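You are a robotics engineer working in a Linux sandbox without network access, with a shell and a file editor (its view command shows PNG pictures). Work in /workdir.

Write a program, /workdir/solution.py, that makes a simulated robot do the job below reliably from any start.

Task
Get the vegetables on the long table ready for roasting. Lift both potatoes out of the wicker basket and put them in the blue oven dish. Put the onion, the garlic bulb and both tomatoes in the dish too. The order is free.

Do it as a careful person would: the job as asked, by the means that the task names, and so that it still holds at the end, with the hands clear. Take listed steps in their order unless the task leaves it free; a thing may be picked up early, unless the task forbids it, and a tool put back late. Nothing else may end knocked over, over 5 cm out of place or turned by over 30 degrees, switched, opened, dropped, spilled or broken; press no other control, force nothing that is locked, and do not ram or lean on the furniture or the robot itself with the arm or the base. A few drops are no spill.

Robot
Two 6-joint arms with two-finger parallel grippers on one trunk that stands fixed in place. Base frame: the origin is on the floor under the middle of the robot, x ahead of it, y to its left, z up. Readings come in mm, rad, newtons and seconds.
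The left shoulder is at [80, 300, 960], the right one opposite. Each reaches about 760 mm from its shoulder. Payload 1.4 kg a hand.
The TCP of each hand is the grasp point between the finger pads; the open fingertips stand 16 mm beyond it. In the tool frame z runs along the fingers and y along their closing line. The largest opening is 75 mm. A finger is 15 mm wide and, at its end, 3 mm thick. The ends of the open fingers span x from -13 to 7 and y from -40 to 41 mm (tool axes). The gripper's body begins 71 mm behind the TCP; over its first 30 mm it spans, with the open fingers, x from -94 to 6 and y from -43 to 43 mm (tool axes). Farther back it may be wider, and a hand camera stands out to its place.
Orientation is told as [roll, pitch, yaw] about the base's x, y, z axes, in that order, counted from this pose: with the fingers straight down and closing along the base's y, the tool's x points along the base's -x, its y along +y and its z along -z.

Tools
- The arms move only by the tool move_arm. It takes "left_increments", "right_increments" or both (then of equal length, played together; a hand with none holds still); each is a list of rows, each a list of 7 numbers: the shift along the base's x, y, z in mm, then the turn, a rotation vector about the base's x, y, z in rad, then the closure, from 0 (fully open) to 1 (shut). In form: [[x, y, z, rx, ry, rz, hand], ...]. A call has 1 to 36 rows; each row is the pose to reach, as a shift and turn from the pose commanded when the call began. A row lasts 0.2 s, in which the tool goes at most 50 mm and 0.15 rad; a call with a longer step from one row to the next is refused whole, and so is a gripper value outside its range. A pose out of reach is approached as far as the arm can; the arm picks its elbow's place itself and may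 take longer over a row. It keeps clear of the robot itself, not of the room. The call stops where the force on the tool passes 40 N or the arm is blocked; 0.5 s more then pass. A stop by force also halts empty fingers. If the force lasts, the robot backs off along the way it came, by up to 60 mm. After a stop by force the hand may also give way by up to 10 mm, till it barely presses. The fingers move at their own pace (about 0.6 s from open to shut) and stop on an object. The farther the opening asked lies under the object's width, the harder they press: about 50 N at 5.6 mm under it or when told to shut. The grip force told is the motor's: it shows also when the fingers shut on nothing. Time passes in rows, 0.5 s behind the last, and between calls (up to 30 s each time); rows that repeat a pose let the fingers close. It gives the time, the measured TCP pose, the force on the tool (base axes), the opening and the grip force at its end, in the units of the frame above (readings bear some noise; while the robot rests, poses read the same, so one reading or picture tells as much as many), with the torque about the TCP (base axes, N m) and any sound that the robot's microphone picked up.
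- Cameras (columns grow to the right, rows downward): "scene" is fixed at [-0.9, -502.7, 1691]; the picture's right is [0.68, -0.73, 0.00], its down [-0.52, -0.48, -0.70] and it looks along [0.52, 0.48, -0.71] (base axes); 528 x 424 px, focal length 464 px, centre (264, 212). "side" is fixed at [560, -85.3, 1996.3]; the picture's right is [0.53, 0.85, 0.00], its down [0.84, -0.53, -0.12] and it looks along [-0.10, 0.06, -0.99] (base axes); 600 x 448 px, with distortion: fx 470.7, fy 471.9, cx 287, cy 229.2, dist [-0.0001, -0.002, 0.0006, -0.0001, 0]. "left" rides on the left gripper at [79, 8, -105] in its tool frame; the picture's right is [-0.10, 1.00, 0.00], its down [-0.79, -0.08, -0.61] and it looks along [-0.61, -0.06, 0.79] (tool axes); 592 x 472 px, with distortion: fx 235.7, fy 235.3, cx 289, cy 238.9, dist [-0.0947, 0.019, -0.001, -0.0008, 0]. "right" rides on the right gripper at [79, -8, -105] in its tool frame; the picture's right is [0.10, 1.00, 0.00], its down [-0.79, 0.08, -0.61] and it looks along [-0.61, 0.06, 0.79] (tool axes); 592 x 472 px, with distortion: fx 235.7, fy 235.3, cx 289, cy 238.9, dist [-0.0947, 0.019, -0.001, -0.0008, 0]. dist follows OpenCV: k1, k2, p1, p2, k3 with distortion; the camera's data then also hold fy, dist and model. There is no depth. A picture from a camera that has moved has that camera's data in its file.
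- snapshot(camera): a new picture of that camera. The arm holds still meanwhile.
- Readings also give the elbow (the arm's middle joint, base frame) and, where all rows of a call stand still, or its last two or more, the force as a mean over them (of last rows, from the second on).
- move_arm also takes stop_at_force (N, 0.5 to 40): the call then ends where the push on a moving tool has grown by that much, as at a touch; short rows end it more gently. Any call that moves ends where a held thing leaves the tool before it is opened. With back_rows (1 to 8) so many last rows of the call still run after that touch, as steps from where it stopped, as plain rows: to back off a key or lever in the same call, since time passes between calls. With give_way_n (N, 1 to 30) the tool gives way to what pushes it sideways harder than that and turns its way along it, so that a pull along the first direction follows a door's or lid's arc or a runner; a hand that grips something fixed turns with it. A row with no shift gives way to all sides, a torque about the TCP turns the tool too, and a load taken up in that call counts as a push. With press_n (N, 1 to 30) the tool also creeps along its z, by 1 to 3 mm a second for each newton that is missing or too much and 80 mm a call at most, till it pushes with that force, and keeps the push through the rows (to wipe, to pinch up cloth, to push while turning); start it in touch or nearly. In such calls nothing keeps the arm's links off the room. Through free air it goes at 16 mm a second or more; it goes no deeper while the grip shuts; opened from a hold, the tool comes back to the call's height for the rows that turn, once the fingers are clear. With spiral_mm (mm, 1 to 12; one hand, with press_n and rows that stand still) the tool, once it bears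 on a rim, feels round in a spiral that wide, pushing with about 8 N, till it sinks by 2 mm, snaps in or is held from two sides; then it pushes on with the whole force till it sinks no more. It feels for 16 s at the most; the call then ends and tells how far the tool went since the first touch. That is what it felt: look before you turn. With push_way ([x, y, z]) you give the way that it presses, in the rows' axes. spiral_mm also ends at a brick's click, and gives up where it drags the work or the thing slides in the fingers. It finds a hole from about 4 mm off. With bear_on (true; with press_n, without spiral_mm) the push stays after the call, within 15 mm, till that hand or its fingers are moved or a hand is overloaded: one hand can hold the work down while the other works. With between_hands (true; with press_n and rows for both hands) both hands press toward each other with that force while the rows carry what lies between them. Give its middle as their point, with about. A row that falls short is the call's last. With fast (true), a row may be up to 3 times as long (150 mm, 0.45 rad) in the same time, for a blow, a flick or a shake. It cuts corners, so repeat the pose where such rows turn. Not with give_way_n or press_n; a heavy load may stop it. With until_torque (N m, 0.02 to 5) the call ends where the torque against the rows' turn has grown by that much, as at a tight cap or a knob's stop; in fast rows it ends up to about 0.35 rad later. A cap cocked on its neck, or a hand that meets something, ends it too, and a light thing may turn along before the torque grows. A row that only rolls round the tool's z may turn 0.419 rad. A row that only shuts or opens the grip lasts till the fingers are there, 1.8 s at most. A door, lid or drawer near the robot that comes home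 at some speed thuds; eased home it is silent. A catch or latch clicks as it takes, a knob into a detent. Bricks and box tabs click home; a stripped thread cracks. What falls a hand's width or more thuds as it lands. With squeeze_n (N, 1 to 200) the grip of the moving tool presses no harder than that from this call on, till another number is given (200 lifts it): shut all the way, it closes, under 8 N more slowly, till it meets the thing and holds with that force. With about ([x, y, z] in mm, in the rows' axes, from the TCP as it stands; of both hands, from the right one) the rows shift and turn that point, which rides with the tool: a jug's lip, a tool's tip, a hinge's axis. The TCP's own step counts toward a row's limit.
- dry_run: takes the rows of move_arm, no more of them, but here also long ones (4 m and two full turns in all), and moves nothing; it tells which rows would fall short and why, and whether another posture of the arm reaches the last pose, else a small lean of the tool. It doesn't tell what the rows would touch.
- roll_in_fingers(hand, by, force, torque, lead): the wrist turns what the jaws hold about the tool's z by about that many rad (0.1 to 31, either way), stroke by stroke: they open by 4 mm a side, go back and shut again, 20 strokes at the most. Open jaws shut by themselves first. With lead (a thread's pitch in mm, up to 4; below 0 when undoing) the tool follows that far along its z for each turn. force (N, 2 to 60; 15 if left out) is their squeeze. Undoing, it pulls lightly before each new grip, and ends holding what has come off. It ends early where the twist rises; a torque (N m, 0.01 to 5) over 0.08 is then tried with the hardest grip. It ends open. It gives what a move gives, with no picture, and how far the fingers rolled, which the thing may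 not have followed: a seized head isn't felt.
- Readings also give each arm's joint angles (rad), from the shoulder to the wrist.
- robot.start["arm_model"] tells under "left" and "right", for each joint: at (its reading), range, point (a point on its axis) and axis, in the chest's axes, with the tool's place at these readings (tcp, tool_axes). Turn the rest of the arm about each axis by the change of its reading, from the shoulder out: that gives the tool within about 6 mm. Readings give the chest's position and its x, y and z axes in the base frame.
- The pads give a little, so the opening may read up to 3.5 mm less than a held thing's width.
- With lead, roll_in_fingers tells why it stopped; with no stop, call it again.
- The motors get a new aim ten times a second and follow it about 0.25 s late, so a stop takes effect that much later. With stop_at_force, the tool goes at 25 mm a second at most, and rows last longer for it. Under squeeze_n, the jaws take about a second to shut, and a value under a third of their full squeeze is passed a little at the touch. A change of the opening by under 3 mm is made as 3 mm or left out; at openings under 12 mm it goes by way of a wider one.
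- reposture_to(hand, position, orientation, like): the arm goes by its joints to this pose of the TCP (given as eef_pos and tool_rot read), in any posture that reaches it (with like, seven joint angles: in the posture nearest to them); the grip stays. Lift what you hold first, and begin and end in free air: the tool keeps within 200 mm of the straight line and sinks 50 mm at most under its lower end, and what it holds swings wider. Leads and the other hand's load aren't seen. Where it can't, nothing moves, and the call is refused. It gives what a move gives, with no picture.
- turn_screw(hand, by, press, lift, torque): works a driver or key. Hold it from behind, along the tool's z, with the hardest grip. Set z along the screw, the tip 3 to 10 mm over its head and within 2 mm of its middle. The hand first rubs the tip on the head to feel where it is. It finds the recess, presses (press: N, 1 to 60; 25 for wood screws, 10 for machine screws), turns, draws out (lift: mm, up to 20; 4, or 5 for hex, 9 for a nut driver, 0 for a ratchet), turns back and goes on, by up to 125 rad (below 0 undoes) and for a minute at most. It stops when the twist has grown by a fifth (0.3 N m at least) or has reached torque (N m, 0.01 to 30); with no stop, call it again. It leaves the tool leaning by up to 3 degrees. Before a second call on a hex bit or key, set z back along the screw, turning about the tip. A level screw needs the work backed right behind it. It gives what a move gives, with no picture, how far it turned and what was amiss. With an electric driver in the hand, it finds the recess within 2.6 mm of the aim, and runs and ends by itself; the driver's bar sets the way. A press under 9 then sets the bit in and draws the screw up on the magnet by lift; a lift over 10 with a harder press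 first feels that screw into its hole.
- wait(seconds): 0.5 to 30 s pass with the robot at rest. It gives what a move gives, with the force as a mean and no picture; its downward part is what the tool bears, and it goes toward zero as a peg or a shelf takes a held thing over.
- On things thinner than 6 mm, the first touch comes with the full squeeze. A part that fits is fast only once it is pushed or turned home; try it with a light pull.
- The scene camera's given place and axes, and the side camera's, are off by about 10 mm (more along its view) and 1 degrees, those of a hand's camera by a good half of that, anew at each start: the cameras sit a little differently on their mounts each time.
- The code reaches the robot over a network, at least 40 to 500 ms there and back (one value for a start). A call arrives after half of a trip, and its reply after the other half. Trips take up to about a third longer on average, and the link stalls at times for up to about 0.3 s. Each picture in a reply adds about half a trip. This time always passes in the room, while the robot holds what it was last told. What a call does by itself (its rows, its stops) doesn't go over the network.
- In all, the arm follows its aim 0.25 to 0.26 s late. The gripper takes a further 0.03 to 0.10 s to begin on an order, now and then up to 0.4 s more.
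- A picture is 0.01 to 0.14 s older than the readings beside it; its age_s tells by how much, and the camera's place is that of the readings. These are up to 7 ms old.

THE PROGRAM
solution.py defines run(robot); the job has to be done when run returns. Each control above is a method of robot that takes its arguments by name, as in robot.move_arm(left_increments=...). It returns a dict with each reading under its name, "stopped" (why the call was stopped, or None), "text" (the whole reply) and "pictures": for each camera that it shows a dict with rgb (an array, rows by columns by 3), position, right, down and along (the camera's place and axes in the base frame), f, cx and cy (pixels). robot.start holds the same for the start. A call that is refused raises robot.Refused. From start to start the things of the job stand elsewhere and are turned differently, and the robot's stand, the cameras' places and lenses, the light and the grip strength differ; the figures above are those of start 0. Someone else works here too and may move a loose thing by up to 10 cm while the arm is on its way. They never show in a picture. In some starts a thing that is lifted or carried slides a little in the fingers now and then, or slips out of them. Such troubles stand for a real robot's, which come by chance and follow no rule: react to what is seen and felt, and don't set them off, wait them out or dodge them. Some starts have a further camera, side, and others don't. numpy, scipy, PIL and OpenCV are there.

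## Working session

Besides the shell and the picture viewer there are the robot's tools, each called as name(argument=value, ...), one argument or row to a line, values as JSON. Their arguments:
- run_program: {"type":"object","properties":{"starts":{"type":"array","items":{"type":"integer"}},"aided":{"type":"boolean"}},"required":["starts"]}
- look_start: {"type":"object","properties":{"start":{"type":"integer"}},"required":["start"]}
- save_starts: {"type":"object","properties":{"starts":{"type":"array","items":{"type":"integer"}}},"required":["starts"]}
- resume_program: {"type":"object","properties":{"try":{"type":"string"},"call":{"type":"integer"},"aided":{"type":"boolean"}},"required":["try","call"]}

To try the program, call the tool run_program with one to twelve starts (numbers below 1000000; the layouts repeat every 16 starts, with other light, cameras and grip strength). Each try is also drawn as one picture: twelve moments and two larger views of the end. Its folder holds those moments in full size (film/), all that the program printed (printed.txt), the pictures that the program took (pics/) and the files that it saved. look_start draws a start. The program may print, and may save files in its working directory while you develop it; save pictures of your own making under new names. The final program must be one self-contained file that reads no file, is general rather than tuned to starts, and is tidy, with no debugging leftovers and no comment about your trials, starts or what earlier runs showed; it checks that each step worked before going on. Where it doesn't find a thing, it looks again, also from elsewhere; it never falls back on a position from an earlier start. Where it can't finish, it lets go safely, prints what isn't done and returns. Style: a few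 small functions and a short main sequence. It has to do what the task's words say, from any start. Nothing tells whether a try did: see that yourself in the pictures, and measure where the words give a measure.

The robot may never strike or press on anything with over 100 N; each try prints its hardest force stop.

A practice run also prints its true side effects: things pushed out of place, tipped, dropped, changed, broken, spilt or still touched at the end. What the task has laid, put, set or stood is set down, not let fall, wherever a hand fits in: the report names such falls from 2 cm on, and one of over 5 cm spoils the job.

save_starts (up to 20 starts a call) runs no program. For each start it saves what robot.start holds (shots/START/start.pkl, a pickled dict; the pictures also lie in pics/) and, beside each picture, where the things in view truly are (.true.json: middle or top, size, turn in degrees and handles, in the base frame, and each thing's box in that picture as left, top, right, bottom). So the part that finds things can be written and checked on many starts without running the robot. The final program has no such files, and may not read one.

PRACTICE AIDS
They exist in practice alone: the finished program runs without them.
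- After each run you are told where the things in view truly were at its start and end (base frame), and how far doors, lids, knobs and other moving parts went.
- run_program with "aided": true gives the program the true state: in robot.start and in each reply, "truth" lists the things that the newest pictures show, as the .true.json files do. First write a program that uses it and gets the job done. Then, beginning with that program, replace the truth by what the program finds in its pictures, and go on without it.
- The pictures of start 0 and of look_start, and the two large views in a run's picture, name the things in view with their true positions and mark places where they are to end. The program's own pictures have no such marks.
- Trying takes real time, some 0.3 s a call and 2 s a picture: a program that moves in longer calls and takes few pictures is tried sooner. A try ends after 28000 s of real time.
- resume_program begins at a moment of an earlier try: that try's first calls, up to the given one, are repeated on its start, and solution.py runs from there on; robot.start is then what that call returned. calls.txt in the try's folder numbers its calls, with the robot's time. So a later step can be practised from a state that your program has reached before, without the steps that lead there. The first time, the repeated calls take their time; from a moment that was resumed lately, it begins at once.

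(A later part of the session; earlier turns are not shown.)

```bash
cd /workdir && sed -n 420,900p final.py
```

```text
    def calibrate(self):
        """Finds where the camera sits against the fingers, whose edges stay put while the background changes."""
        views = [View(self.robot.start["pictures"][self.side])]
        self.move(np.array([480.0, self.shoulder[1], 1100.0]), FINGERS_DOWN)
        views.append(self.look())
        self.park()
        view = self.look()
        view.maps = {blur: np.mean([each.edges(blur) for each in views + [view]], 0) for blur in (1, 2)}

        def outline(shifts):
            return self.position + (self.fingers() - shifts[:, None]) @ self.axes.T

        shifts = grid(np.arange(-18, 19, 1.5), np.arange(-18, 19, 1.5), range(-36, 37, 3)) @ view.axes @ self.axes
        best = peaks(shifts, lambda batch: view.match(*view.trace(outline(batch)), 2).mean(1), 0, 1)
        self.mount = view.refine(outline, best, np.full(3, 10.0), (4, 3))[0]


# Planning

STANCES = grid(range(5, 62, 2), range(-24, 25, 8), range(-72, 73, 12))
OUT_OF_REACH = 1e6
Hold = namedtuple("Hold", "kind shape seat source")  # half-axes and middle in the tool's axes; the pose of the grasp


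def hand_points(opening):
    """Points on the fingers and the camera, in the tool's axes."""
    back = polyline([(6, 4, 16), (6, 8, 0), (6, 34, -64)], 11)
    front = polyline([(-10, 4, 16), (-20, 7, 0), (-55, 28, -64)], 6)
    finger = np.r_[back, front, [(6, 0, 16)]] + (0, opening / 2, 0)
    stalk = polyline([(10, 0, -111), (70, 0, -111)], 7)
    camera = polyline([(70, 20, -112), (87, 20, -97), (104, 20, -113)], 5)
    return np.r_[finger, finger * (1, -1, 1), stalk, camera, camera * (1, -1, 1)]


def crowding(points, margins, obstacles, floor):
    """The cost of coming nearer to the floor or to obstacles than the margins; vegetables give way a little."""
    gaps = [points[..., 2] - floor + 4] + [thing.gap(points) + 4 * (thing.kind in VEGETABLES) for thing in obstacles]
    return sum(np.maximum(margins - gap, 0).max(-1) ** 2 for gap in gaps)


def hand_crowding(positions, axes, opening, obstacles, floor):
    hand = hand_points(opening)
    points = positions[..., None, :] + hand @ axes.swapaxes(-1, -2)
    return crowding(points, 5 + 0.07 * norm(hand, axis=1), obstacles, floor)


def awkwardness(arm, positions, axes):
    """The cost of each stance: best are an upright hand, an unrolled wrist and fingertips at the same height."""
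    lean, side, roll = STANCES.T
    cost = 0.3 * lean + (side / 8) ** 2 + (roll / 25) ** 2 + (axes[:, 2, 1] / 0.12) ** 2
    return cost + OUT_OF_REACH * ~arm.reaches(positions, axes, 4)


def plan_grasp(arm, target, obstacles):
    """The cost of the best grasp, its tool axes and where it has the target in those axes."""
    model, axes = VEGETABLES[target.kind], arm.stances(target.centre, STANCES)
    cost = awkwardness(arm, target.centre - axes @ PAD, axes)
    if target.kind == "potato":
        cost += (axes[:, :, 1] @ attitude(target.pose)[:, 0] / 0.05) ** 2
    keep, rises = np.argsort(cost)[:300], np.array([[0.0], [2.5], [5.0]])
    axes, floor = axes[keep], target.centre[2] - model.radii[2] - 1
    positions = target.centre - axes @ PAD + rises[..., None] * UP
    cost = cost[keep] + rises**2 + hand_crowding(positions, axes, model.opening, obstacles, floor)
    rise, stance = np.unravel_index(cost.argmin(), cost.shape)
    return cost.min(), axes[stance], (target.centre - positions[rise, stance]) @ axes[stance]


def release_opening(arm, hold):
    """Wide enough to pass the vegetable's thickest part, but no wider, since others lie beside it."""
    return min(max(arm.width + 10, 2 * VEGETABLES[hold.kind].radii[1] + 5), FULL_OPENING)


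def plan_release(arm, hold, spot, obstacles):
    """The cost of the best way to set the held vegetable on a spot, and the tool's pose for it."""
    axes = arm.stances(spot, STANCES)
    shapes = axes @ hold.shape
    centres = spot + norm(shapes[:, 2], axis=1)[:, None] * UP
    positions = centres - axes @ hold.seat
    cost = awkwardness(arm, positions, axes) + 150 * (1 - unit(shapes[:, :, 2])[:, 2])
    keep, opening = np.argsort(cost)[:100], release_opening(arm, hold) + 3
    cost = cost[keep] + hand_crowding(positions[keep], axes[keep], opening, obstacles, spot[2])
    cost += crowding(centres[keep, None] + RING[::4] @ shapes[keep].swapaxes(1, 2), 11, obstacles, -np.inf)
    best = keep[cost.argmin()]
    return cost.min(), positions[best], axes[best]


def share_out(spots, costs):
    """One spot for each row of costs, cheap in all and well apart from each other."""
    clash = np.maximum(80 - norm(spots[:, None] - spots, axis=-1), 0) ** 2 / 5
    plans = np.random.default_rng(0).integers(len(spots), size=(300, len(costs)))
    for turn in list(range(len(costs))) * 4:
        plans[:, turn] = (costs[turn] + clash[np.delete(plans, turn, 1)].sum(1)).argmin(1)
    totals = costs[np.arange(len(costs)), plans].sum(1) + clash[plans[:, :, None], plans[:, None]].sum((1, 2)) / 2
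    return spots[plans[totals.argmin()]]


def choose_spot(arm, hold, dish, obstacles, later):
    """A free spot in the dish that leaves good ones for the arms that bring the later vegetables."""
    spots = dish.floor(15)
    spots = spots[dish.beyond_rim(spots) < -45]
    room = [thing.gap(spots + 24 * UP) for thing in obstacles if thing.kind in VEGETABLES]
    taken = sum((np.maximum(45 - gap, 0) ** 2 / 4 for gap in room), np.zeros(len(spots)))
    own = np.array([plan_release(arm, hold, spot, obstacles)[0] if cost < 250 else 1e4 + cost
                    for spot, cost in zip(spots, taken)])
    stretch = {each: norm((spots - each.shoulder)[:, :2], axis=1) for each in [arm] + later}
    rest = [own if each is arm else taken + (np.maximum(stretch[each] - 520, 0) / 15) ** 2 for each in later]
    return share_out(spots, np.array([own - 0.2 * stretch[arm]] + rest))[0]


# The job

Stage = namedtuple("Stage", "above span rise tolerance pace")
HOVER, GRASP = Stage(65, 28, 10, 9, 40), Stage(0, 20, 1, 6, 16)


class Unfinished(Exception):
    """The job cannot go on."""


class Kitchen:
    """The arms and what is known of the table."""

    def __init__(self, robot):
        self.arms = [Arm(robot, "left"), Arm(robot, "right")]
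        self.dish = self.basket = self.at_work = self.watched = None
        self.contents, self.lifted, self.misses = [], Counter(), []

    def due(self):
        return WANTED - kinds(self.contents)

    def vessels(self):
        return [vessel for vessel in (self.dish, self.basket) if vessel]

    def in_basket(self, point):
        return bool(self.basket and self.basket.beyond_rim(point) < 0)

    def nearer_arm(self, point):
        return self.arms[int(point[1] < 0)]

    def other(self, arm):
        return self.arms[arm is self.arms[0]]

    def call(self, arm):
        """Clears the table for one arm. The arms' readings differ, so it has to see the dish for itself."""
        if arm is not self.at_work:
            self.other(arm).park()
            self.at_work, self.watched = arm, None
        return arm


def refit(arm, view, vessel, contents):
    """Finds a vessel anew and moves its contents along. Its apparent tilt is the hand's, so the view is levelled."""
    found = find_vessel(view, vessel.kind, vessel.centre, (125, 125), vessel.pose[3])
    if found.score < SURE_VESSEL:
        return False
    level = attitude(found.pose * (0, 0, 0, 0, 1, 1, 0)).T
    pivot = arm.position + PIVOT_SHARE * (found.centre - arm.position)
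    view.eye, view.axes = pivot + level @ (view.eye - pivot), view.axes @ level.T
    centre = pivot + level @ (found.centre - pivot)
    turn = (found.pose[3] - vessel.pose[3] + np.pi / 2) % np.pi - np.pi / 2
    for thing in contents + [vessel]:
        thing.pose = np.r_[centre + spin(turn * UP) @ (thing.centre - vessel.centre), thing.pose[3] + turn, 0, 0, 1]
    return True


def locate(kitchen, kind):
    """Searches the whole table for a vessel, from the arms' resting places and then from above."""
    found = []
    for arm in kitchen.arms:
        arm.park()
        found.append(find_vessel(arm.look(), kind, (540, 220 * arm.sign), (170, 340)))
    for point in LOOKOUTS:
        best = max(found, key=lambda thing: thing.score)
        if best.score > SURE_VESSEL + 0.1:
            return Thing(kind, best.pose * UNTILTED)
        found.append(find_vessel(kitchen.call(kitchen.nearer_arm(point)).peer(point), kind, point, (170, 170)))


def watch_dish(kitchen, arm):
    """A picture by the other, resting hand, and the dish's pose in it."""
    view, dish = kitchen.other(arm).look(), kitchen.dish
    return view, find_vessel(view, "dish", dish.centre, (125, 125), dish.pose[3]).pose


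def dish_moved(kitchen, arm):
    """Whether the resting hand sees the dish clearly elsewhere than at the last inspection."""
    views, poses = zip(kitchen.watched, watch_dish(kitchen, arm))
    before, now = (vessel_scores(view, "dish", np.array(poses), 2) for view in views)
    return min(before[0] - before[1], now[1] - now[0]) > 0.25


def inspect_dish(kitchen, arm):
    """Notes what lies in the dish, and looks from the other side too if something lifted is not seen there."""
    dish, expected, found, seen = kitchen.dish, kitchen.lifted & WANTED, [], False
    for side in (1, -1):
        view = kitchen.call(arm).peer(dish.centre, side)
        if refit(arm, view, dish, found + kitchen.contents):
            found = find_vegetables(view, expected, dish.floor(5), [dish], known=found, earlier=kitchen.contents)
            seen = True
        if seen and kinds(found) == expected:
            break
    if not seen:
        raise Unfinished("the dish is not to be seen")
    kitchen.contents, kitchen.watched = found, watch_dish(kitchen, arm)


def survey_basket(kitchen, arm, side):
    view, basket = kitchen.call(arm).peer(kitchen.basket.centre, side), kitchen.basket
    if not refit(arm, view, basket, []):
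        return []
    return find_vegetables(view, Counter(potato=WANTED["potato"]), basket.floor(4), [basket])


def survey_table(kitchen, arm, point, side, sure):
    """The vegetables still due that lie around a point, in the half of the picture that is clear of the fingers."""
    view = kitchen.call(arm).peer(point, side)
    spots = np.r_[point, TABLE] + grid(range(-190, 191, 6), range(-190, 191, 6), (-20, 0, 20))
    spots = spots[norm(spots - arm.shoulder, axis=1) < 720]
    spots = spots[view.pixels(spots + 25 * UP).imag < view.picture["cy"] + 15]
    spots = spots[np.all([vessel.beyond_rim(spots) > 10 for vessel in kitchen.vessels()], 0)]
    return find_vegetables(view, kitchen.due(), spots, kitchen.vessels(), sure)


def track(kitchen, arm, target, span, rise):
    """Looks for the target within a span and corrects its place; false if it is no longer there.

    An outline tells the bearing better than the range, and a grip that is too high slips. So the target
    is raised by no more than rise, and in the basket its height stays as the rim gave it.
    """
    view, in_basket = arm.look(), kitchen.in_basket(target.centre)
    view.ignore(arm.position + arm.fingers() @ arm.axes.T)
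    share = in_sight(view, outlines(view.eye, target.kind, target.pose), kitchen.vessels()).mean()
    if share < 0.6:
        return True
    steps = np.arange(-span, span + 1, 4)
    heights = np.array([0] if in_basket else [-0.5, 0, 0.5]) * span - VEGETABLES[target.kind].radii[2]
    yaw = target.pose[3] if target.kind == "potato" else None
    fits = fit_vegetable(view, target.kind, target.centre + grid(steps, steps, heights), kitchen.vessels(), yaw)
    best = max(fits, key=lambda thing: thing.score - (norm(thing.centre - target.centre) / span) ** 2 / 10)
    shift, sight = best.centre - target.centre, unit(best.centre - view.eye)
    if in_basket:
        shift = (shift - sight * (shift[2] - LIT_PART) / sight[2]) * LEVEL
    else:
        shift -= 0.4 * sight * (shift @ sight)
        shift -= sight * max(shift[2] - rise, 0) / sight[2]
    for thing in [target] + [kitchen.basket] * in_basket:
        thing.pose = np.r_[thing.centre + shift, thing.pose[3:]]
    return best.score > STILL_THERE * share


def close_in(kitchen, arm, target, axes, pad):
    """Brings the open fingers around the target in stages, under the camera's eye; false if it is lost on the way."""
    in_basket = kitchen.in_basket(target.centre)
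    standoff = target.centre + 80 * UP + axes @ (15, 0, -70)
    if not (arm.move(standoff, axes, 30) and track(kitchen, arm, target, 32 if in_basket else 48, rise=30)):
        return False
    for stage in (HOVER, GRASP):
        offset = stage.above * UP - axes @ pad
        for _ in range(3):
            if not arm.move(target.centre + offset, axes, 0.7 * stage.tolerance, stage.pace):
                return False
            short = (arm.position - target.centre - offset)[2]
            if stage is GRASP and (in_basket or short > BEARING):
                return short < BLOCKED
            if not track(kitchen, arm, target, stage.span, stage.rise):
                return False
            if norm(target.centre + offset - arm.position) < stage.tolerance:
                break
    return True


def pick(kitchen, arm, target, axes, pad):
    """Grips the target and gives the hold, or None if the fingers did not close on its thick part."""
    model = VEGETABLES[target.kind]
    arm.opening = model.opening
    if not close_in(kitchen, arm, target, axes, pad):
        return None
    seat = np.clip((target.centre - arm.position) @ arm.axes, pad - (8, 0, 8), pad + (8, 0, 8))
    hold = Hold(target.kind, arm.axes.T @ attitude(target.pose) * model.radii, seat, (arm.position, axes))
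    arm.grip(0, model.squeeze)
    if arm.width > FIRM_GRIP * 2 * model.radii[1]:
        return hold
    arm.grip(model.opening)
    return None


def release(arm, hold):
    arm.grip(release_opening(arm, hold))
    if arm.force > LOOSE_GRIP:
        arm.grip(min(arm.width + 10, FULL_OPENING))


def carry(arm, position, axes):
    """Lifts the held vegetable and takes it straight to above a place; false if it is lost on the way."""
    above = np.r_[position[:2], CARRY_HEIGHT - 10]
    return arm.rise() and arm.holds() and arm.move(above, axes, 10) and arm.holds()


def set_down(arm, hold, position, axes):
    """Lowers the held vegetable and lets go; false if it is lost or something stops it well above the place."""
    arm.glide(position - 4 * UP, axes, 18)
    if not arm.holds() or arm.position[2] > position[2] + BLOCKED:
        return False
    release(arm, hold)
    return True


def place(kitchen, arm, hold):
    """Sets the held vegetable on a free spot of the dish; false if it did not get there."""
    due = kitchen.due() - Counter([hold.kind])
    later = [arm if (kind == "potato") == (hold.kind == "potato") else kitchen.other(arm) for kind in due.elements()]
    obstacles = kitchen.vessels() + kitchen.contents
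    for _ in range(3):
        spot = choose_spot(arm, hold, kitchen.dish, obstacles, later)
        _, position, axes = plan_release(arm, hold, spot, obstacles)
        if not carry(arm, position, axes) or dish_moved(kitchen, arm):
            break
        there = Thing(hold.kind, np.r_[spot + VEGETABLES[hold.kind].radii[2] * UP, 0, 0, 0, 1])
        if set_down(arm, hold, position, axes):
            kitchen.contents.append(there)
            return True
        obstacles.append(there)
    return False


def let_go(arm, hold):
    """Puts back what the hand still holds, and lifts the hand clear."""
    if hold and arm.holds() and carry(arm, *hold.source):
        set_down(arm, hold, *hold.source)
    if hold and arm.opening == 0:
        release(arm, hold)
    arm.rise()


def fetch(kitchen, arm, things):
    """Tries to bring the handiest of the things to the dish; false if there is none to try."""
    plans = [(*plan_grasp(arm, thing, kitchen.vessels() + [other for other in things if other is not thing]), thing)
             for thing in things if sum(norm(thing.centre - miss) < 30 for miss in kitchen.misses) < 2]
    cost, axes, pad, target = min(plans, key=lambda plan: plan[0], default=(np.inf, None, None, None))
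    if cost >= OUT_OF_REACH:
        return False
    if not kitchen.watched:
        inspect_dish(kitchen, arm)
    seen_at, hold = target.centre, None
    try:
        hold = pick(kitchen, arm, target, axes, pad)
        placed = hold and place(kitchen, arm, hold)
    finally:
        let_go(arm, hold)
    if not placed:
        print(f"The {target.kind} was not set down in the dish; looking again.")
        kitchen.misses.append(seen_at)
    if hold:
        kitchen.lifted[target.kind] += 1
        inspect_dish(kitchen, arm)
    return True


def empty_basket(kitchen, side):
    arm = kitchen.nearer_arm(kitchen.basket.centre)
    for _ in range(6):
        if not fetch(kitchen, arm, survey_basket(kitchen, arm, side)):
            break


def clear_table(kitchen, side, sure):
    for point in LOOKOUTS:
        arm = kitchen.nearer_arm(point)
        for _ in range(10):
            if not (kitchen.due() and fetch(kitchen, arm, survey_table(kitchen, arm, point, side, sure))):
                break


def fill_dish(kitchen):
    for arm in kitchen.arms:
        arm.rise()
    for arm in kitchen.arms:
        arm.calibrate()
    kitchen.dish, kitchen.basket = locate(kitchen, "dish"), locate(kitchen, "basket")
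    if not kitchen.dish:
        raise Unfinished("the dish was not found")
    for side, sure in ((1, 0.8), (-1, 0.78), (1, 0.7)):
        kitchen.misses = []
        if kitchen.basket:
            empty_basket(kitchen, side)
        clear_table(kitchen, side, sure)
        if kitchen.due():
            inspect_dish(kitchen, kitchen.nearer_arm(kitchen.dish.centre))


def run(robot):
    kitchen = Kitchen(robot)
    try:
        fill_dish(kitchen)
    except (Unfinished, robot.Refused) as trouble:
        print(f"Stopped: {trouble}")
    for arm in kitchen.arms:
        arm.park()
    due = ", ".join(kitchen.due().elements())
    print(f"Not done; not seen in the dish: {due}." if due else "All six vegetables are in the dish.")
```

```bash
cd /workdir && ls runs | tail -12 && ls runs/017_start48 | head -20 && grep -n 'TROUBLE\|!!\|PRINT' runs/017_start48/log.txt; cat shim.py; cat trouble.py
```

```text
016_start46
016_start47
016_start53
016_start55
017_start48
017_start49
017_start50
017_start51
017_start52
017_start54
017_start56
017_start57
calls.txt
film
film.png
log.pkl
log.txt
pics
printed.txt
solution.py
50:TROUBLE slip potato 0.09
57:PRINT The potato was not set down in the dish; looking again.
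149:TROUBLE dish [ 2.2 62.2  0. ]
158:PRINT The potato was not set down in the dish; looking again.
238:TROUBLE moved tomato [ 52.7 -50.9   0. ]
281:TROUBLE moved tomato [ 57.1 -24.2   0. ]
640:PRINT The garlic was not set down in the dish; looking again.
653:PRINT The garlic was not set down in the dish; looking again.
690:PRINT The garlic was not set down in the dish; looking again.
704:PRINT The garlic was not set down in the dish; looking again.
730:PRINT Not done; not seen in the dish: potato, garlic.


# ---- development shim ----
import pickle, time, builtins, io
np.set_printoptions(precision=1, suppress=True, linewidth=200)
LOG, TRUTH, OUT, STATE = [], [], io.StringIO(), {}
def log(*a): builtins.print(*a, file=OUT)
def print(*a): builtins.print(*a); log('PRINT', *a)
def true(kind=None):
    out = []
    for t in TRUTH:
        for k in list(VEGETABLES) + list(VESSELS):
            if k in t['name'] and kind in (None, k):
                c = np.array(t['centre'], float)
                if k in VESSELS: c[2] = TABLE + VESSELS[k].height
                out.append(Thing(k, np.r_[c, np.radians(t['yaw']), 0, 0, 1]))
    return out
def nearest(kind, p):
    return min(true(kind), key=lambda t: norm(t.centre - p), default=None)
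def vs(t):
    n = nearest(t.kind, t.centre)
    return '%s %s s%.2f' % (t.kind, t.centre, t.score) + (' err %s' % (t.centre - n.centre) if n else '')
_read = Arm.read
def read(self, reply):
    _read(self, reply); self.reply = reply
    if reply.get('truth'): TRUTH[:] = reply['truth']
Arm.read = read
_glide = Arm.glide
def glide(self, p, a, pace=40.0):
    _glide(self, p, a, pace)
    log('     glide', self.side, p, 'err', self.position - p, 'rot', np.degrees(turn_between(a, self.axes)), 'F', self.reply[self.side + '_ft_force'], 'w', self.width, 't', self.reply['t'], '!! %s' % self.stopped if self.stopped else '', '!! REACH' * ('out of reach' in self.reply['text']))
Arm.glide = glide
_grip = Arm.grip
def grip(self, o, s=12):
    if o and self.holds() and STATE.get('aided'):
        k = STATE['kind']; STATE['tag'] = 'down'; self.look(); n = nearest(k, self.position); d = nearest('dish', self.position)
        if n and d: log('   DOWN', k, 'true z above rest %.0f' % (n.centre[2] - 911 - VEGETABLES[k].radii[2]), 'vs planned in dish', (n.centre - d.centre - STATE['spot'])[:2], 'in tool', (n.centre - self.position) @ self.axes)
    _grip(self, o, s); log('     grip', o, self.width, self.reply[self.side + '_grip_force'], '!! %s' % self.stopped if self.stopped else '')
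Arm.grip = grip
_look = Arm.look
def look(self):
    robot = self.robot; t0 = self.reply['t']
    class Spy:
        def wait(s, **k): return robot.wait(**k)
        def snapshot(s, **k):
            d = robot.snapshot(**k)
            if d.get('truth'): TRUTH[:] = d['truth']
            return d
    self.robot = Spy(); v = _look(self); self.robot = robot
    LOG.append(dict(tag=STATE.get('tag', ''), cam=self.side, pic=v.picture, truth=list(TRUTH), pos=self.position, axes=self.axes, width=self.width, mount=self.mount, args=STATE.get('args')))
    log('    look #%d' % (len(LOG) - 1), STATE.get('tag'), 'waited %.1f' % (self.reply['t'] - t0))
    return v
Arm.look = look
def wrap(name, before=None, after=None):
    f = globals()[name]
    def g(*a, **k):
        if before: before(*a, **k)
        t0 = time.process_time(); r = f(*a, **k)
        if after: log('  ', name, after(r, *a, **k), '(%.1fs)' % (time.process_time() - t0))
        return r
    globals()[name] = g
def tag(t, args=None): STATE.update(tag=t, args=pickle.loads(pickle.dumps(args)))
P = lambda ts: [(t.kind, t.pose) for t in ts]
wrap('find_vessel', after=lambda r, *a: vs(r) + ' angles %s' % np.degrees(r.pose[3:6]))
wrap('refit', after=lambda r, arm, view, vessel, c: '%s %s' % (r, vs(vessel)))
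wrap('fit_vegetable', after=lambda r, *a: ' | '.join('%s %s %.2f' % (t.kind, t.centre.round(), t.score) for t in [Thing(r[0].kind, p, max(x.score for x in r if (x.pose == p).all())) for p in peaks(np.array([x.pose for x in r]), lambda _: np.array([x.score for x in r]), (25, 25, 99, 99), 3)]))
wrap('find_vegetables', after=lambda r, *a, **k: ' | '.join(map(vs, r)))
wrap('locate', lambda k, kind: tag('locate ' + kind))
wrap('inspect_dish', lambda k, arm: tag('dish', (P(k.vessels()), dict(k.lifted))))
wrap('survey_table', lambda k, arm, p, side, sure: (tag('survey', (P(k.vessels()), p, dict(k.due()))), log('SURVEY', p, side, dict(k.due()))))
wrap('survey_basket', lambda k, arm, side: (tag('basket', (P(k.vessels()), dict(k.due()))), log('BASKET', side, dict(k.due()))))
wrap('track', lambda k, arm, t, span, rise: tag('track%d %s' % (span, t.kind), (P(k.vessels()), P([t]), span)), lambda r, k, arm, t, span, rise: '%s %s in tool %s' % (r, vs(t), (t.centre - arm.position) @ arm.axes))
wrap('pick', lambda k, arm, t, axes, pad: (STATE.update(kind=t.kind), log('PICK', vs(t), 'lean %.0f' % np.degrees(np.arccos(-axes[2, 2])))), lambda r, *a: r and r.seat)
wrap('place', lambda k, arm, h: tag('place ' + h.kind, (P(k.vessels()), h.seat, h.shape)), lambda r, *a: r)
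def spotted(r, arm, hold, dish, obstacles, later):
    STATE['spot'] = r - dish.centre; c, p, a = plan_release(arm, hold, r, obstacles)
    return '%s cost %.0f lean %.0f' % (r - dish.centre, c, np.degrees(np.arccos(-a[2, 2])))
wrap('choose_spot', after=spotted)
_watch = watch_dish
def watch_dish(k, arm):
    old = dict(STATE); tag('watch', (P(k.vessels()),)); r = _watch(k, arm); STATE.update(old); STATE['watch'] = r; return r
def moved(r, k, arm):
    views, poses = zip(k.watched, STATE['watch'])
    return '%s %s shift %s' % ('!! MOVED' if r else 'still', ['%.2f' % x for v in views for x in vessel_scores(v, 'dish', np.array(poses), 2)], (poses[1] - poses[0])[:3])
wrap('dish_moved', after=moved)
_run = run
def run(robot):
    STATE['aided'] = bool(robot.start.get('truth'))
    try: _run(robot)
    finally:
        for e in LOG: e['pic'] = dict(e['pic'], rgb=cv2.imencode('.png', e['pic']['rgb'])[1])
        pickle.dump(LOG, open('log.pkl', 'wb')); open('log.txt', 'w').write(OUT.getvalue())

# ---- emulated troubles (development only) ----
RNG = np.random.default_rng(int(time.time() * 1000) % 2**32)
BUDGET = Counter(move=2, dish=1, slip=1)
def nudge():
    a = RNG.uniform(0, 2 * np.pi); return RNG.uniform(45, 100) * np.array([np.cos(a), np.sin(a), 0])
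def chance(what, p):
    if BUDGET[what] and RNG.random() < p:
        BUDGET[what] -= 1; return True
_close_in = close_in
def close_in(kitchen, arm, target, axes, pad):
    if chance('move', 0.4):
        d = nudge(); log('TROUBLE moved', target.kind, d)
        for t in [target] + [kitchen.basket] * kitchen.in_basket(target.centre): t.pose = np.r_[t.centre + d, t.pose[3:]]
    return _close_in(kitchen, arm, target, axes, pad)
_carry = carry
def carry(arm, position, axes):
    if STATE.get('tag', '').startswith('place') and not STATE.get('back') and chance('slip', 0.3):
        f = RNG.uniform(0, 0.45); log('TROUBLE slip', STATE['kind'], '%.2f' % f)
        arm.rise(); arm.move(arm.aim + f * (position - arm.aim) * LEVEL); _grip(arm, 75); _grip(arm, 0)
    return _carry(arm, position, axes)
_moved = dish_moved
def dish_moved(kitchen, arm):
    if chance('dish', 0.25):
        d = nudge(); log('TROUBLE dish', d); STATE['tag'] = 'back'
        for t in [kitchen.dish] + kitchen.contents: t.pose = np.r_[t.centre + d, t.pose[3:]]
        return True
    return _moved(kitchen, arm)
```

```bash
cd /workdir && cat t47.py; wc -l runs/017_start48/log.txt; cut -c1-220 runs/017_start48/log.txt | head -150
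```

```text
from dev import *
import sys
pics(sys.argv[1],[int(a) for a in sys.argv[2:]],4,.8)
730 runs/017_start48/log.txt
     glide left [ 306.3  300.  1060. ] err [-2.2 -0.4 -0.2] rot [-0.1  0.3 -0.2] F [2.0, -0.1, 0.9] w 75.0 t 2.6  
     glide right [ 305.9 -300.  1060. ] err [-1.1 -0.7 -2.8] rot [-0.   0.4  0.3] F [-3.5, -0.4, -4.0] w 75.0 t 5.3  
     glide left [ 480.  300. 1100.] err [-2.8 -0.3  0.9] rot [-0.1 -0.2 -0.2] F [-0.3, -0.5, -1.2] w 75.0 t 8.3  
    look #0 None waited 1.6
     glide left [ 380.  300. 1150.] err [3.5 0.  0. ] rot [ 0.   0.1 -0.1] F [5.1, -0.2, 5.0] w 75.0 t 12.7  
    look #1 None waited 1.6
     glide right [ 480. -300. 1100.] err [-3.3  0.9  1.3] rot [-0.2 -0.1  0.1] F [-2.1, -0.2, -0.5] w 75.0 t 18.3  
    look #2 None waited 1.6
     glide right [ 380. -300. 1150.] err [ 4.  -0.1 -0.3] rot [0.  0.1 0. ] F [5.5, 0.5, 6.6] w 75.0 t 22.7  
    look #3 None waited 3.1
    look #4 locate dish waited 15.8
   find_vessel dish [581.4 -74.8 959.9] s0.94 err [-8.6  5.2 -5.1] angles [90.6  0.9  0.4] (3.3s)
    look #5 locate dish waited 9.8
   find_vessel dish [587.6 -83.  955.9] s1.02 err [-2.4 -3.  -9.1] angles [88.6  0.1  0.8] (3.5s)
    look #6 locate basket waited 11.1
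   find_vessel basket [582.5  -2.8 958. ] s0.53 err [-27.5 377.2 -34. ] angles [-0.   0.8 -2.4] (0.6s)
    look #7 locate basket waited 8.3
   find_vessel basket [ 612.3 -383.3  979.9] s0.98 err [  2.3  -3.3 -12.1] angles [-0.1  0.7  2.6] (0.7s)
BASKET 1 {'potato': 2, 'onion': 1, 'garlic': 1, 'tomato': 2}
     glide right [ 513.5 -379.2 1118.4] err [-1.1  2.6  2.1] rot [-0.6 -0.1  0.3] F [-4.0, 3.2, -4.0] w 75.0 t 50.6  
    look #8 basket waited 1.7
   find_vessel basket [ 607.2 -377.   981.7] s1.08 err [ -2.8   3.  -10.3] angles [ 0.   0.1 -0.9] (0.5s)
   refit True basket [ 605.8 -377.1  980.8] s0.00 err [ -4.2   2.9 -11.2] (0.5s)
   fit_vegetable potato [ 606. -347.  922.] 1.13 | potato [ 614. -411.  921.] 0.92 | potato [ 584. -417.  921.] 0.48 (0.2s)
   find_vegetables potato [ 605.8 -346.8  921.6] s1.13 err [ -2.2   2.2 -11.4] | potato [ 613.7 -411.3  920.9] s0.92 err [  2.7   0.7 -13.1] (0.2s)
     glide right [ 500.7 -130.3 1118.4] err [-0.6 -2.5  2.2] rot [-0.2 -0.1 -0.1] F [-6.0, -0.4, -3.2] w 75.0 t 57.1  
    look #9 dish waited 1.6
   find_vessel dish [584.2 -78.9 956.7] s0.98 err [-5.8  1.1 -8.3] angles [89.6 -0.1 -0.3] (0.9s)
   refit True dish [583.8 -78.7 956.6] s0.00 err [-6.2  1.3 -8.4] (0.9s)
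   find_vegetables  (0.0s)
    look #10 watch waited 20.4
   find_vessel dish [583.1 -77.3 958.4] s0.94 err [-6.9  2.7 -6.6] angles [90.3  0.7  0. ] (0.8s)
PICK potato [ 605.8 -346.8  921.6] s1.13 err [ -2.2   2.2 -11.4] lean 26
     glide right [ 562.3 -352.9 1058.1] err [-0.9  2.   0.4] rot [0.5 0.3 0. ] F [-5.4, 1.6, -4.3] w 65.1 t 67.6  
    look #11 track32 potato waited 1.6
   fit_vegetable potato [ 616. -348.  923.] 1.13 | potato [ 596. -312.  922.] 0.24 | potato [ 635. -311.  922.] 0.23 (0.1s)
   track True potato [ 612.3 -348.1  921.6] s1.13 err [  4.3   0.9 -11.4] in tool [ 31.5 -13.2 142.1] (0.1s)
     glide right [ 607.4 -347.8  990.4] err [-0.7 -1.1  6.7] rot [-0.1 -0.5  0.2] F [-6.6, -0.2, -1.5] w 65.1 t 72.1  
     glide right [ 608.1 -346.7  983.7] err [-0.4 -2.2  0.1] rot [0.1 0.2 0.2] F [-7.2, 1.2, -2.1] w 65.1 t 74.2  
     glide right [ 607.8 -345.5  990.3] err [ 0.1 -2.6  1.7] rot [ 0.1 -0.3  0.2] F [-3.5, -0.5, -2.4] w 65.1 t 76.1  
    look #12 track28 potato waited 1.5
   fit_vegetable potato [ 618. -345.  923.] 1.18 | potato [ 592. -370.  922.] 0.26 | potato [ 618. -372.  921.] 0.16 (0.1s)
   track True potato [ 614.3 -344.9  921.6] s1.13 err [  6.3   4.1 -11.4] in tool [32.5 -5.3 62.7] (0.2s)
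     glide right [ 609.4 -344.7  925.4] err [ 2.1 -3.5 16.8] rot [-0.4 -2.  -0.1] F [-6.2, -0.2, 1.3] w 64.8 t 81.0  
     glide right [ 607.3 -341.1  913.4] err [ 5.9 -7.2 26.8] rot [-0.5 -3.5 -0.3] F [3.4, -2.4, 7.9] w 64.8 t 83.0  
     glide right [ 603.5 -337.5  913.4] err [  9.4 -10.4  26.7] rot [-0.5 -4.2 -0.6] F [5.0, -3.7, 7.2] w 64.8 t 84.8  
     grip 0 48.0 24.9 
   pick [ 5.1 -0.6 13.5] (0.4s)
   choose_spot [ 60.1  14.6 -54. ] cost 24 lean 46 (1.2s)
TROUBLE slip potato 0.09
     glide right [ 603.5 -337.5 1060. ] err [ -0.4  -0.9 -10.8] rot [-0.1  2.  -0.2] F [-6.4, 0.9, -5.3] w 48.0 t 90.5  
     glide right [ 607.1 -311.2 1070.8] err [ -1.9  -3.2 -12.1] rot [-0.1  0.7  0.1] F [7.6, -1.8, 2.0] w 48.0 t 92.4  
     glide right [ 607.5 -308.5 1069.8] err [-0.4 -1.8 -1.8] rot [-0.2  0.5  0.3] F [4.0, -0.8, 2.7] w 0.0 t 101.9  
   place False (1.3s)
     grip 51 51.3 0.1 
     glide right [ 607.8 -306.1 1071.8] err [ 0.3 -1.6 -3.3] rot [-0.2  0.3  0.1] F [-1.6, 1.1, -2.4] w 51.3 t 105.8  
PRINT The potato was not set down in the dish; looking again.
     glide right [ 497.4 -126.8 1118.4] err [ 3.2 -2.9 -5.1] rot [-0.6  0.4 -0.1] F [-0.7, -0.9, -1.6] w 75.0 t 110.6  
    look #13 dish waited 1.6
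   find_vessel dish [584.3 -81.2 956.6] s1.00 err [-5.7 -1.2 -8.4] angles [89.8  1.5  0.3] (0.8s)
   refit True dish [584.8 -83.6 956.1] s0.00 err [-5.2 -3.6 -8.9] (0.8s)
   fit_vegetable potato [657.  30. 922.] 0.36 | potato [531.  21. 923.] 0.30 | potato [667. -48. 923.] 0.29 (0.3s)
   find_vegetables  (0.3s)
     glide right [ 486.6 -108.3 1123.3] err [ 1.  -1.2 -6.3] rot [ 0.1  0.7 -0.3] F [1.1, -0.1, -0.3] w 75.0 t 123.2  
    look #14 dish waited 1.6
   find_vessel dish [591.7 -81.5 956.1] s1.06 err [ 1.7 -1.5 -8.9] angles [89.6 -0.1  0.5] (0.9s)
   refit True dish [592.5 -81.3 956.7] s0.00 err [ 2.5 -1.3 -8.3] (0.9s)
   fit_vegetable potato [552.  14. 923.] 0.40 | potato [664.  30. 923.] 0.28 | potato [578.  14. 923.] 0.27 (0.3s)
   find_vegetables  (0.3s)
    look #15 watch waited 68.0
   find_vessel dish [579.3 -73.9 961. ] s0.93 err [-10.7   6.1  -4. ] angles [90.4  0.9  0.6] (0.8s)
BASKET 1 {'potato': 2, 'onion': 1, 'garlic': 1, 'tomato': 2}
     glide right [ 515.5 -372.5 1118.4] err [ 0.6  0.4 -4.5] rot [-0.3  0.6  0.6] F [-0.8, 1.4, -1.7] w 75.0 t 141.6  
    look #16 basket waited 1.5
   find_vessel basket [ 609.1 -376.8  982.5] s1.01 err [-1.9  5.2 -9.5] angles [ 0.  -1.3  0.1] (0.5s)
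   refit True basket [ 609.3 -375.1  982.6] s0.00 err [-1.7  6.9 -9.4] (0.5s)
   fit_vegetable potato [ 589. -370.  923.] 0.80 | potato [ 618. -422.  924.] 0.78 | potato [ 636. -397.  924.] 0.54 (0.3s)
   find_vegetables potato [ 589.4 -370.3  923.4] s0.80 err [-6.6  5.7 -9.6] | potato [ 617.6 -421.6  923.7] s0.78 err [ 5.6 -8.6 -9.3] (0.3s)
PICK potato [ 589.4 -370.3  923.4] s0.80 err [-6.6  5.7 -9.6] lean 26
     glide right [ 550.1 -390.5 1059.7] err [-0.3 -2.4 -1.2] rot [ 0.4  0.2 -0.8] F [-0.3, -0.6, -0.2] w 66.0 t 150.8  
    look #17 track32 potato waited 1.6
   fit_vegetable potato [ 606. -360.  922.] 0.77 | potato [ 621. -404.  923.] 0.56 | potato [ 579. -347.  924.] 0.22 (0.1s)
   track True potato [ 599.9 -363.   923.4] s0.80 err [ 3.9 13.  -9.6] in tool [ 29.7  10.5 143.8] (0.2s)
     glide right [ 595.2 -364.7  992.1] err [-1.3 -1.7  5.4] rot [-0.3 -0.5  0.2] F [-7.5, 1.6, -3.2] w 66.0 t 155.4  
    look #18 track28 potato waited 1.6
   fit_vegetable potato [ 603. -364.  924.] 0.71 | potato [ 633. -367.  923.] 0.53 | potato [ 611. -398.  923.] 0.29 (0.1s)
   track True potato [ 598.7 -365.4  923.4] s0.80 err [ 2.7 10.6 -9.6] in tool [37.1 -1.8 64.5] (0.2s)
     glide right [ 594.1 -367.1  927.1] err [ 3.2  4.7 28.2] rot [ 0.3 -3.5  0.4] F [-7.5, 1.9, 5.2] w 66.0 t 160.4  
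     glide right [ 590.8 -371.7  915.1] err [ 8.3  8.4 23.8] rot [ 0.7 -3.4  0.5] F [6.5, 0.1, 7.9] w 65.4 t 162.4  
     glide right [ 585.8 -375.5  915.1] err [12.9 11.8 23.7] rot [ 1.  -4.4  0.7] F [6.7, 0.4, 7.2] w 65.4 t 164.2  
     grip 0 44.7 24.6 
   pick [ 5.2 -0.4 12.8] (0.4s)
   choose_spot [ 60.1  14.6 -54. ] cost 24 lean 46 (1.1s)
     glide right [ 585.8 -375.5 1060. ] err [-1.3  1.6 -8.9] rot [0.2 1.7 0.3] F [-8.0, 2.1, -6.6] w 44.4 t 170.2  
     glide right [ 647.5  -69.  1050. ] err [-0.6 -4.5 -2.5] rot [-0.7  1.2  0. ] F [-1.9, -0.6, 0.1] w 42.9 t 173.9  
    look #19 watch waited 45.8
   find_vessel dish [584.5 -79.2 957.1] s0.94 err [-5.5  0.8 -7.9] angles [90.4  0.6 -0.1] (0.8s)
   dish_moved still ['0.94', '0.95', '0.91', '0.93'] shift [ 5.1 -5.4 -3.9] (0.9s)
     glide right [647.5 -69.  932.8] err [-2.9 -4.4  3.6] rot [-0.3  0.5 -0.1] F [-3.7, -2.1, 0.1] w 42.9 t 179.9  
    look #20 down waited 1.6
   DOWN potato true z above rest 4 vs planned in dish [ -8.1 -12.6] in tool [ 3.8 -2.3 -3.1]
     grip 52.9 53.1 0.1 
   place True (2.1s)
     glide right [ 647.5  -69.  1060. ] err [ 0.8 -0.9 -9.1] rot [-0.3  0.8  0. ] F [-8.3, -2.7, -5.1] w 53.1 t 186.3  
     glide right [ 505.6 -128.6 1118.4] err [ 0.1  1.1 -4. ] rot [-0.2  0.4  0.4] F [6.9, 1.1, 5.0] w 75.0 t 192.6  
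    look #21 dish waited 1.6
   find_vessel dish [585.6 -82.8 957. ] s1.02 err [-4.4 -2.8 -8. ] angles [89.3  0.6  0. ] (0.8s)
   refit True dish [585.7 -83.8 956.7] s0.00 err [-4.3 -3.8 -8.3] (0.8s)
   fit_vegetable potato [641. -81. 923.] 0.95 | potato [614. -88. 923.] 0.49 | potato [666. -91. 923.] 0.42 (0.3s)
   find_vegetables potato [640.5 -80.7 922.8] s1.15 err [ -7.5  -3.7 -10.2] (0.3s)
     glide right [ 490.6 -112.4 1122.5] err [ 0.9 -0.8 -3.5] rot [ 0.1  0.8 -0.3] F [-3.8, -3.1, -4.4] w 75.0 t 205.2  
    look #22 dish waited 1.5
   find_vessel dish [591.8 -81.3 955.5] s1.11 err [ 1.8 -1.3 -9.5] angles [89.7  0.2  0.2] (0.8s)
   refit True dish [592.2 -81.7 955.6] s0.00 err [ 2.2 -1.7 -9.4] (0.8s)
   fit_vegetable potato [644. -80. 922.] 0.81 | potato [658. -52. 922.] 0.41 | potato [618. -79. 922.] 0.39 (0.3s)
   find_vegetables potato [647.  -78.1 921.7] s1.15 err [ -1.   -1.1 -11.3] (0.3s)
    look #23 watch waited 34.6
   find_vessel dish [583.8 -78.4 957.9] s0.93 err [-6.2  1.6 -7.1] angles [90.3  0.6 -0.1] (0.8s)
BASKET 1 {'potato': 1, 'onion': 1, 'garlic': 1, 'tomato': 2}
     glide right [ 519.7 -368.5 1118.4] err [ 3.1  1.  -3.9] rot [-0.3  0.4  0.5] F [4.6, -1.7, 2.8] w 75.0 t 221.8  
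    look #24 basket waited 1.6
   find_vessel basket [ 609.2 -378.8  982.7] s1.02 err [-1.8  5.2 -9.3] angles [ 0.  -1.1  0.4] (0.5s)
   refit True basket [ 609.7 -377.2  982.9] s0.00 err [-1.3  6.8 -9.1] (0.5s)
   fit_vegetable potato [ 624. -407.  923.] 1.02 | potato [ 597. -413.  924.] 0.43 | potato [ 640. -318.  924.] 0.32 (0.2s)
   find_vegetables potato [ 624.1 -407.5  923.2] s1.02 err [ 7.1  4.5 -7.8] (0.2s)
PICK potato [ 624.1 -407.5  923.2] s1.02 err [ 7.1  4.5 -7.8] lean 30
     glide right [ 577.8 -417.5 1056.9] err [-1.4 -1.2  5.7] rot [ 0.3 -0.8 -0.6] F [0.3, -1.2, 0.7] w 66.3 t 230.9  
    look #25 track32 potato waited 1.7
   fit_vegetable potato [ 632. -404.  923.] 0.84 | potato [ 660. -407.  925.] 0.41 | potato [ 590. -373.  924.] 0.20 (0.2s)
   track True potato [ 620.6 -407.8  923.2] s1.02 err [ 3.6  4.2 -7.8] in tool [ 38.9  27.9 138.5] (0.2s)
     glide right [ 616.3 -410.1  991.8] err [-0.4 -2.5  7.7] rot [-0.2 -0.6  0.1] F [3.0, -1.6, 3.4] w 66.3 t 235.4  
     glide right [ 616.6 -407.5  984. ] err [ 0.9 -2.8 -5. ] rot [0.  0.4 0.2] F [12.8, -3.1, 4.4] w 66.3 t 237.4  
     glide right [ 615.4 -407.3  996.8] err [ 0.8 -2.1  0.3] rot [-0.2 -0.4  0.1] F [1.1, -0.3, 0.0] w 66.3 t 239.2  
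    look #26 track28 potato waited 1.6
   fit_vegetable potato [ 637. -403.  923.] 0.98 | potato [ 611. -425.  924.] 0.38 | potato [ 638. -429.  922.] 0.26 (0.1s)
   track True potato [ 631.1 -405.3  923.2] s1.02 err [14.1  6.7 -7.8] in tool [25.6 15.3 69.2] (0.2s)
     glide right [ 626.  -405.5  991.5] err [-0.2 -1.9 -2.3] rot [0.  0.2 0.1] F [3.9, -1.6, 1.3] w 66.3 t 243.3  
    look #27 track28 potato waited 1.6
   fit_vegetable potato [ 643. -402.  922.] 0.94 | potato [ 617. -412.  923.] 0.69 | potato [ 657. -376.  923.] 0.25 (0.1s)
   track True potato [ 635.  -404.8  923.2] s1.02 err [18.   7.2 -7.8] in tool [27.6 15.  58.7] (0.2s)
     glide right [ 630.7 -407.1  926.8] err [ 1.3 -1.1 13. ] rot [-0.4 -1.3  0.1] F [6.5, -1.2, 4.4] w 66.3 t 248.5  
     glide right [ 629.4 -406.1  914.8] err [ 4.1 -2.9 20.7] rot [-0.7 -2.4  0. ] F [-1.4, 0.2, 4.2] w 66.0 t 250.4  
     glide right [ 626.5 -404.2  914.8] err [ 7.2 -3.1 20.8] rot [-0.9 -3.1  0.2] F [4.7, -1.3, 5.5] w 66.0 t 252.5  
     grip 0 41.4 22.5 
   pick [ 4.2  0.9 11.1] (0.6s)
   choose_spot [ 29.6 -90.1 -54. ] cost 14 lean 31 (1.0s)
     glide right [ 626.5 -404.2 1060. ] err [ -1.3   0.3 -11.6] rot [0.4 2.  0. ] F [-3.0, 0.5, -1.9] w 41.4 t 258.5  
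     glide right [ 619.5 -171.5 1050. ] err [-4.2 -2.6 -2.4] rot [-0.2  1.   0.3] F [-12.8, -4.5, -7.4] w 41.4 t 261.6  
TROUBLE dish [ 2.2 62.2  0. ]
   place False (1.0s)
```

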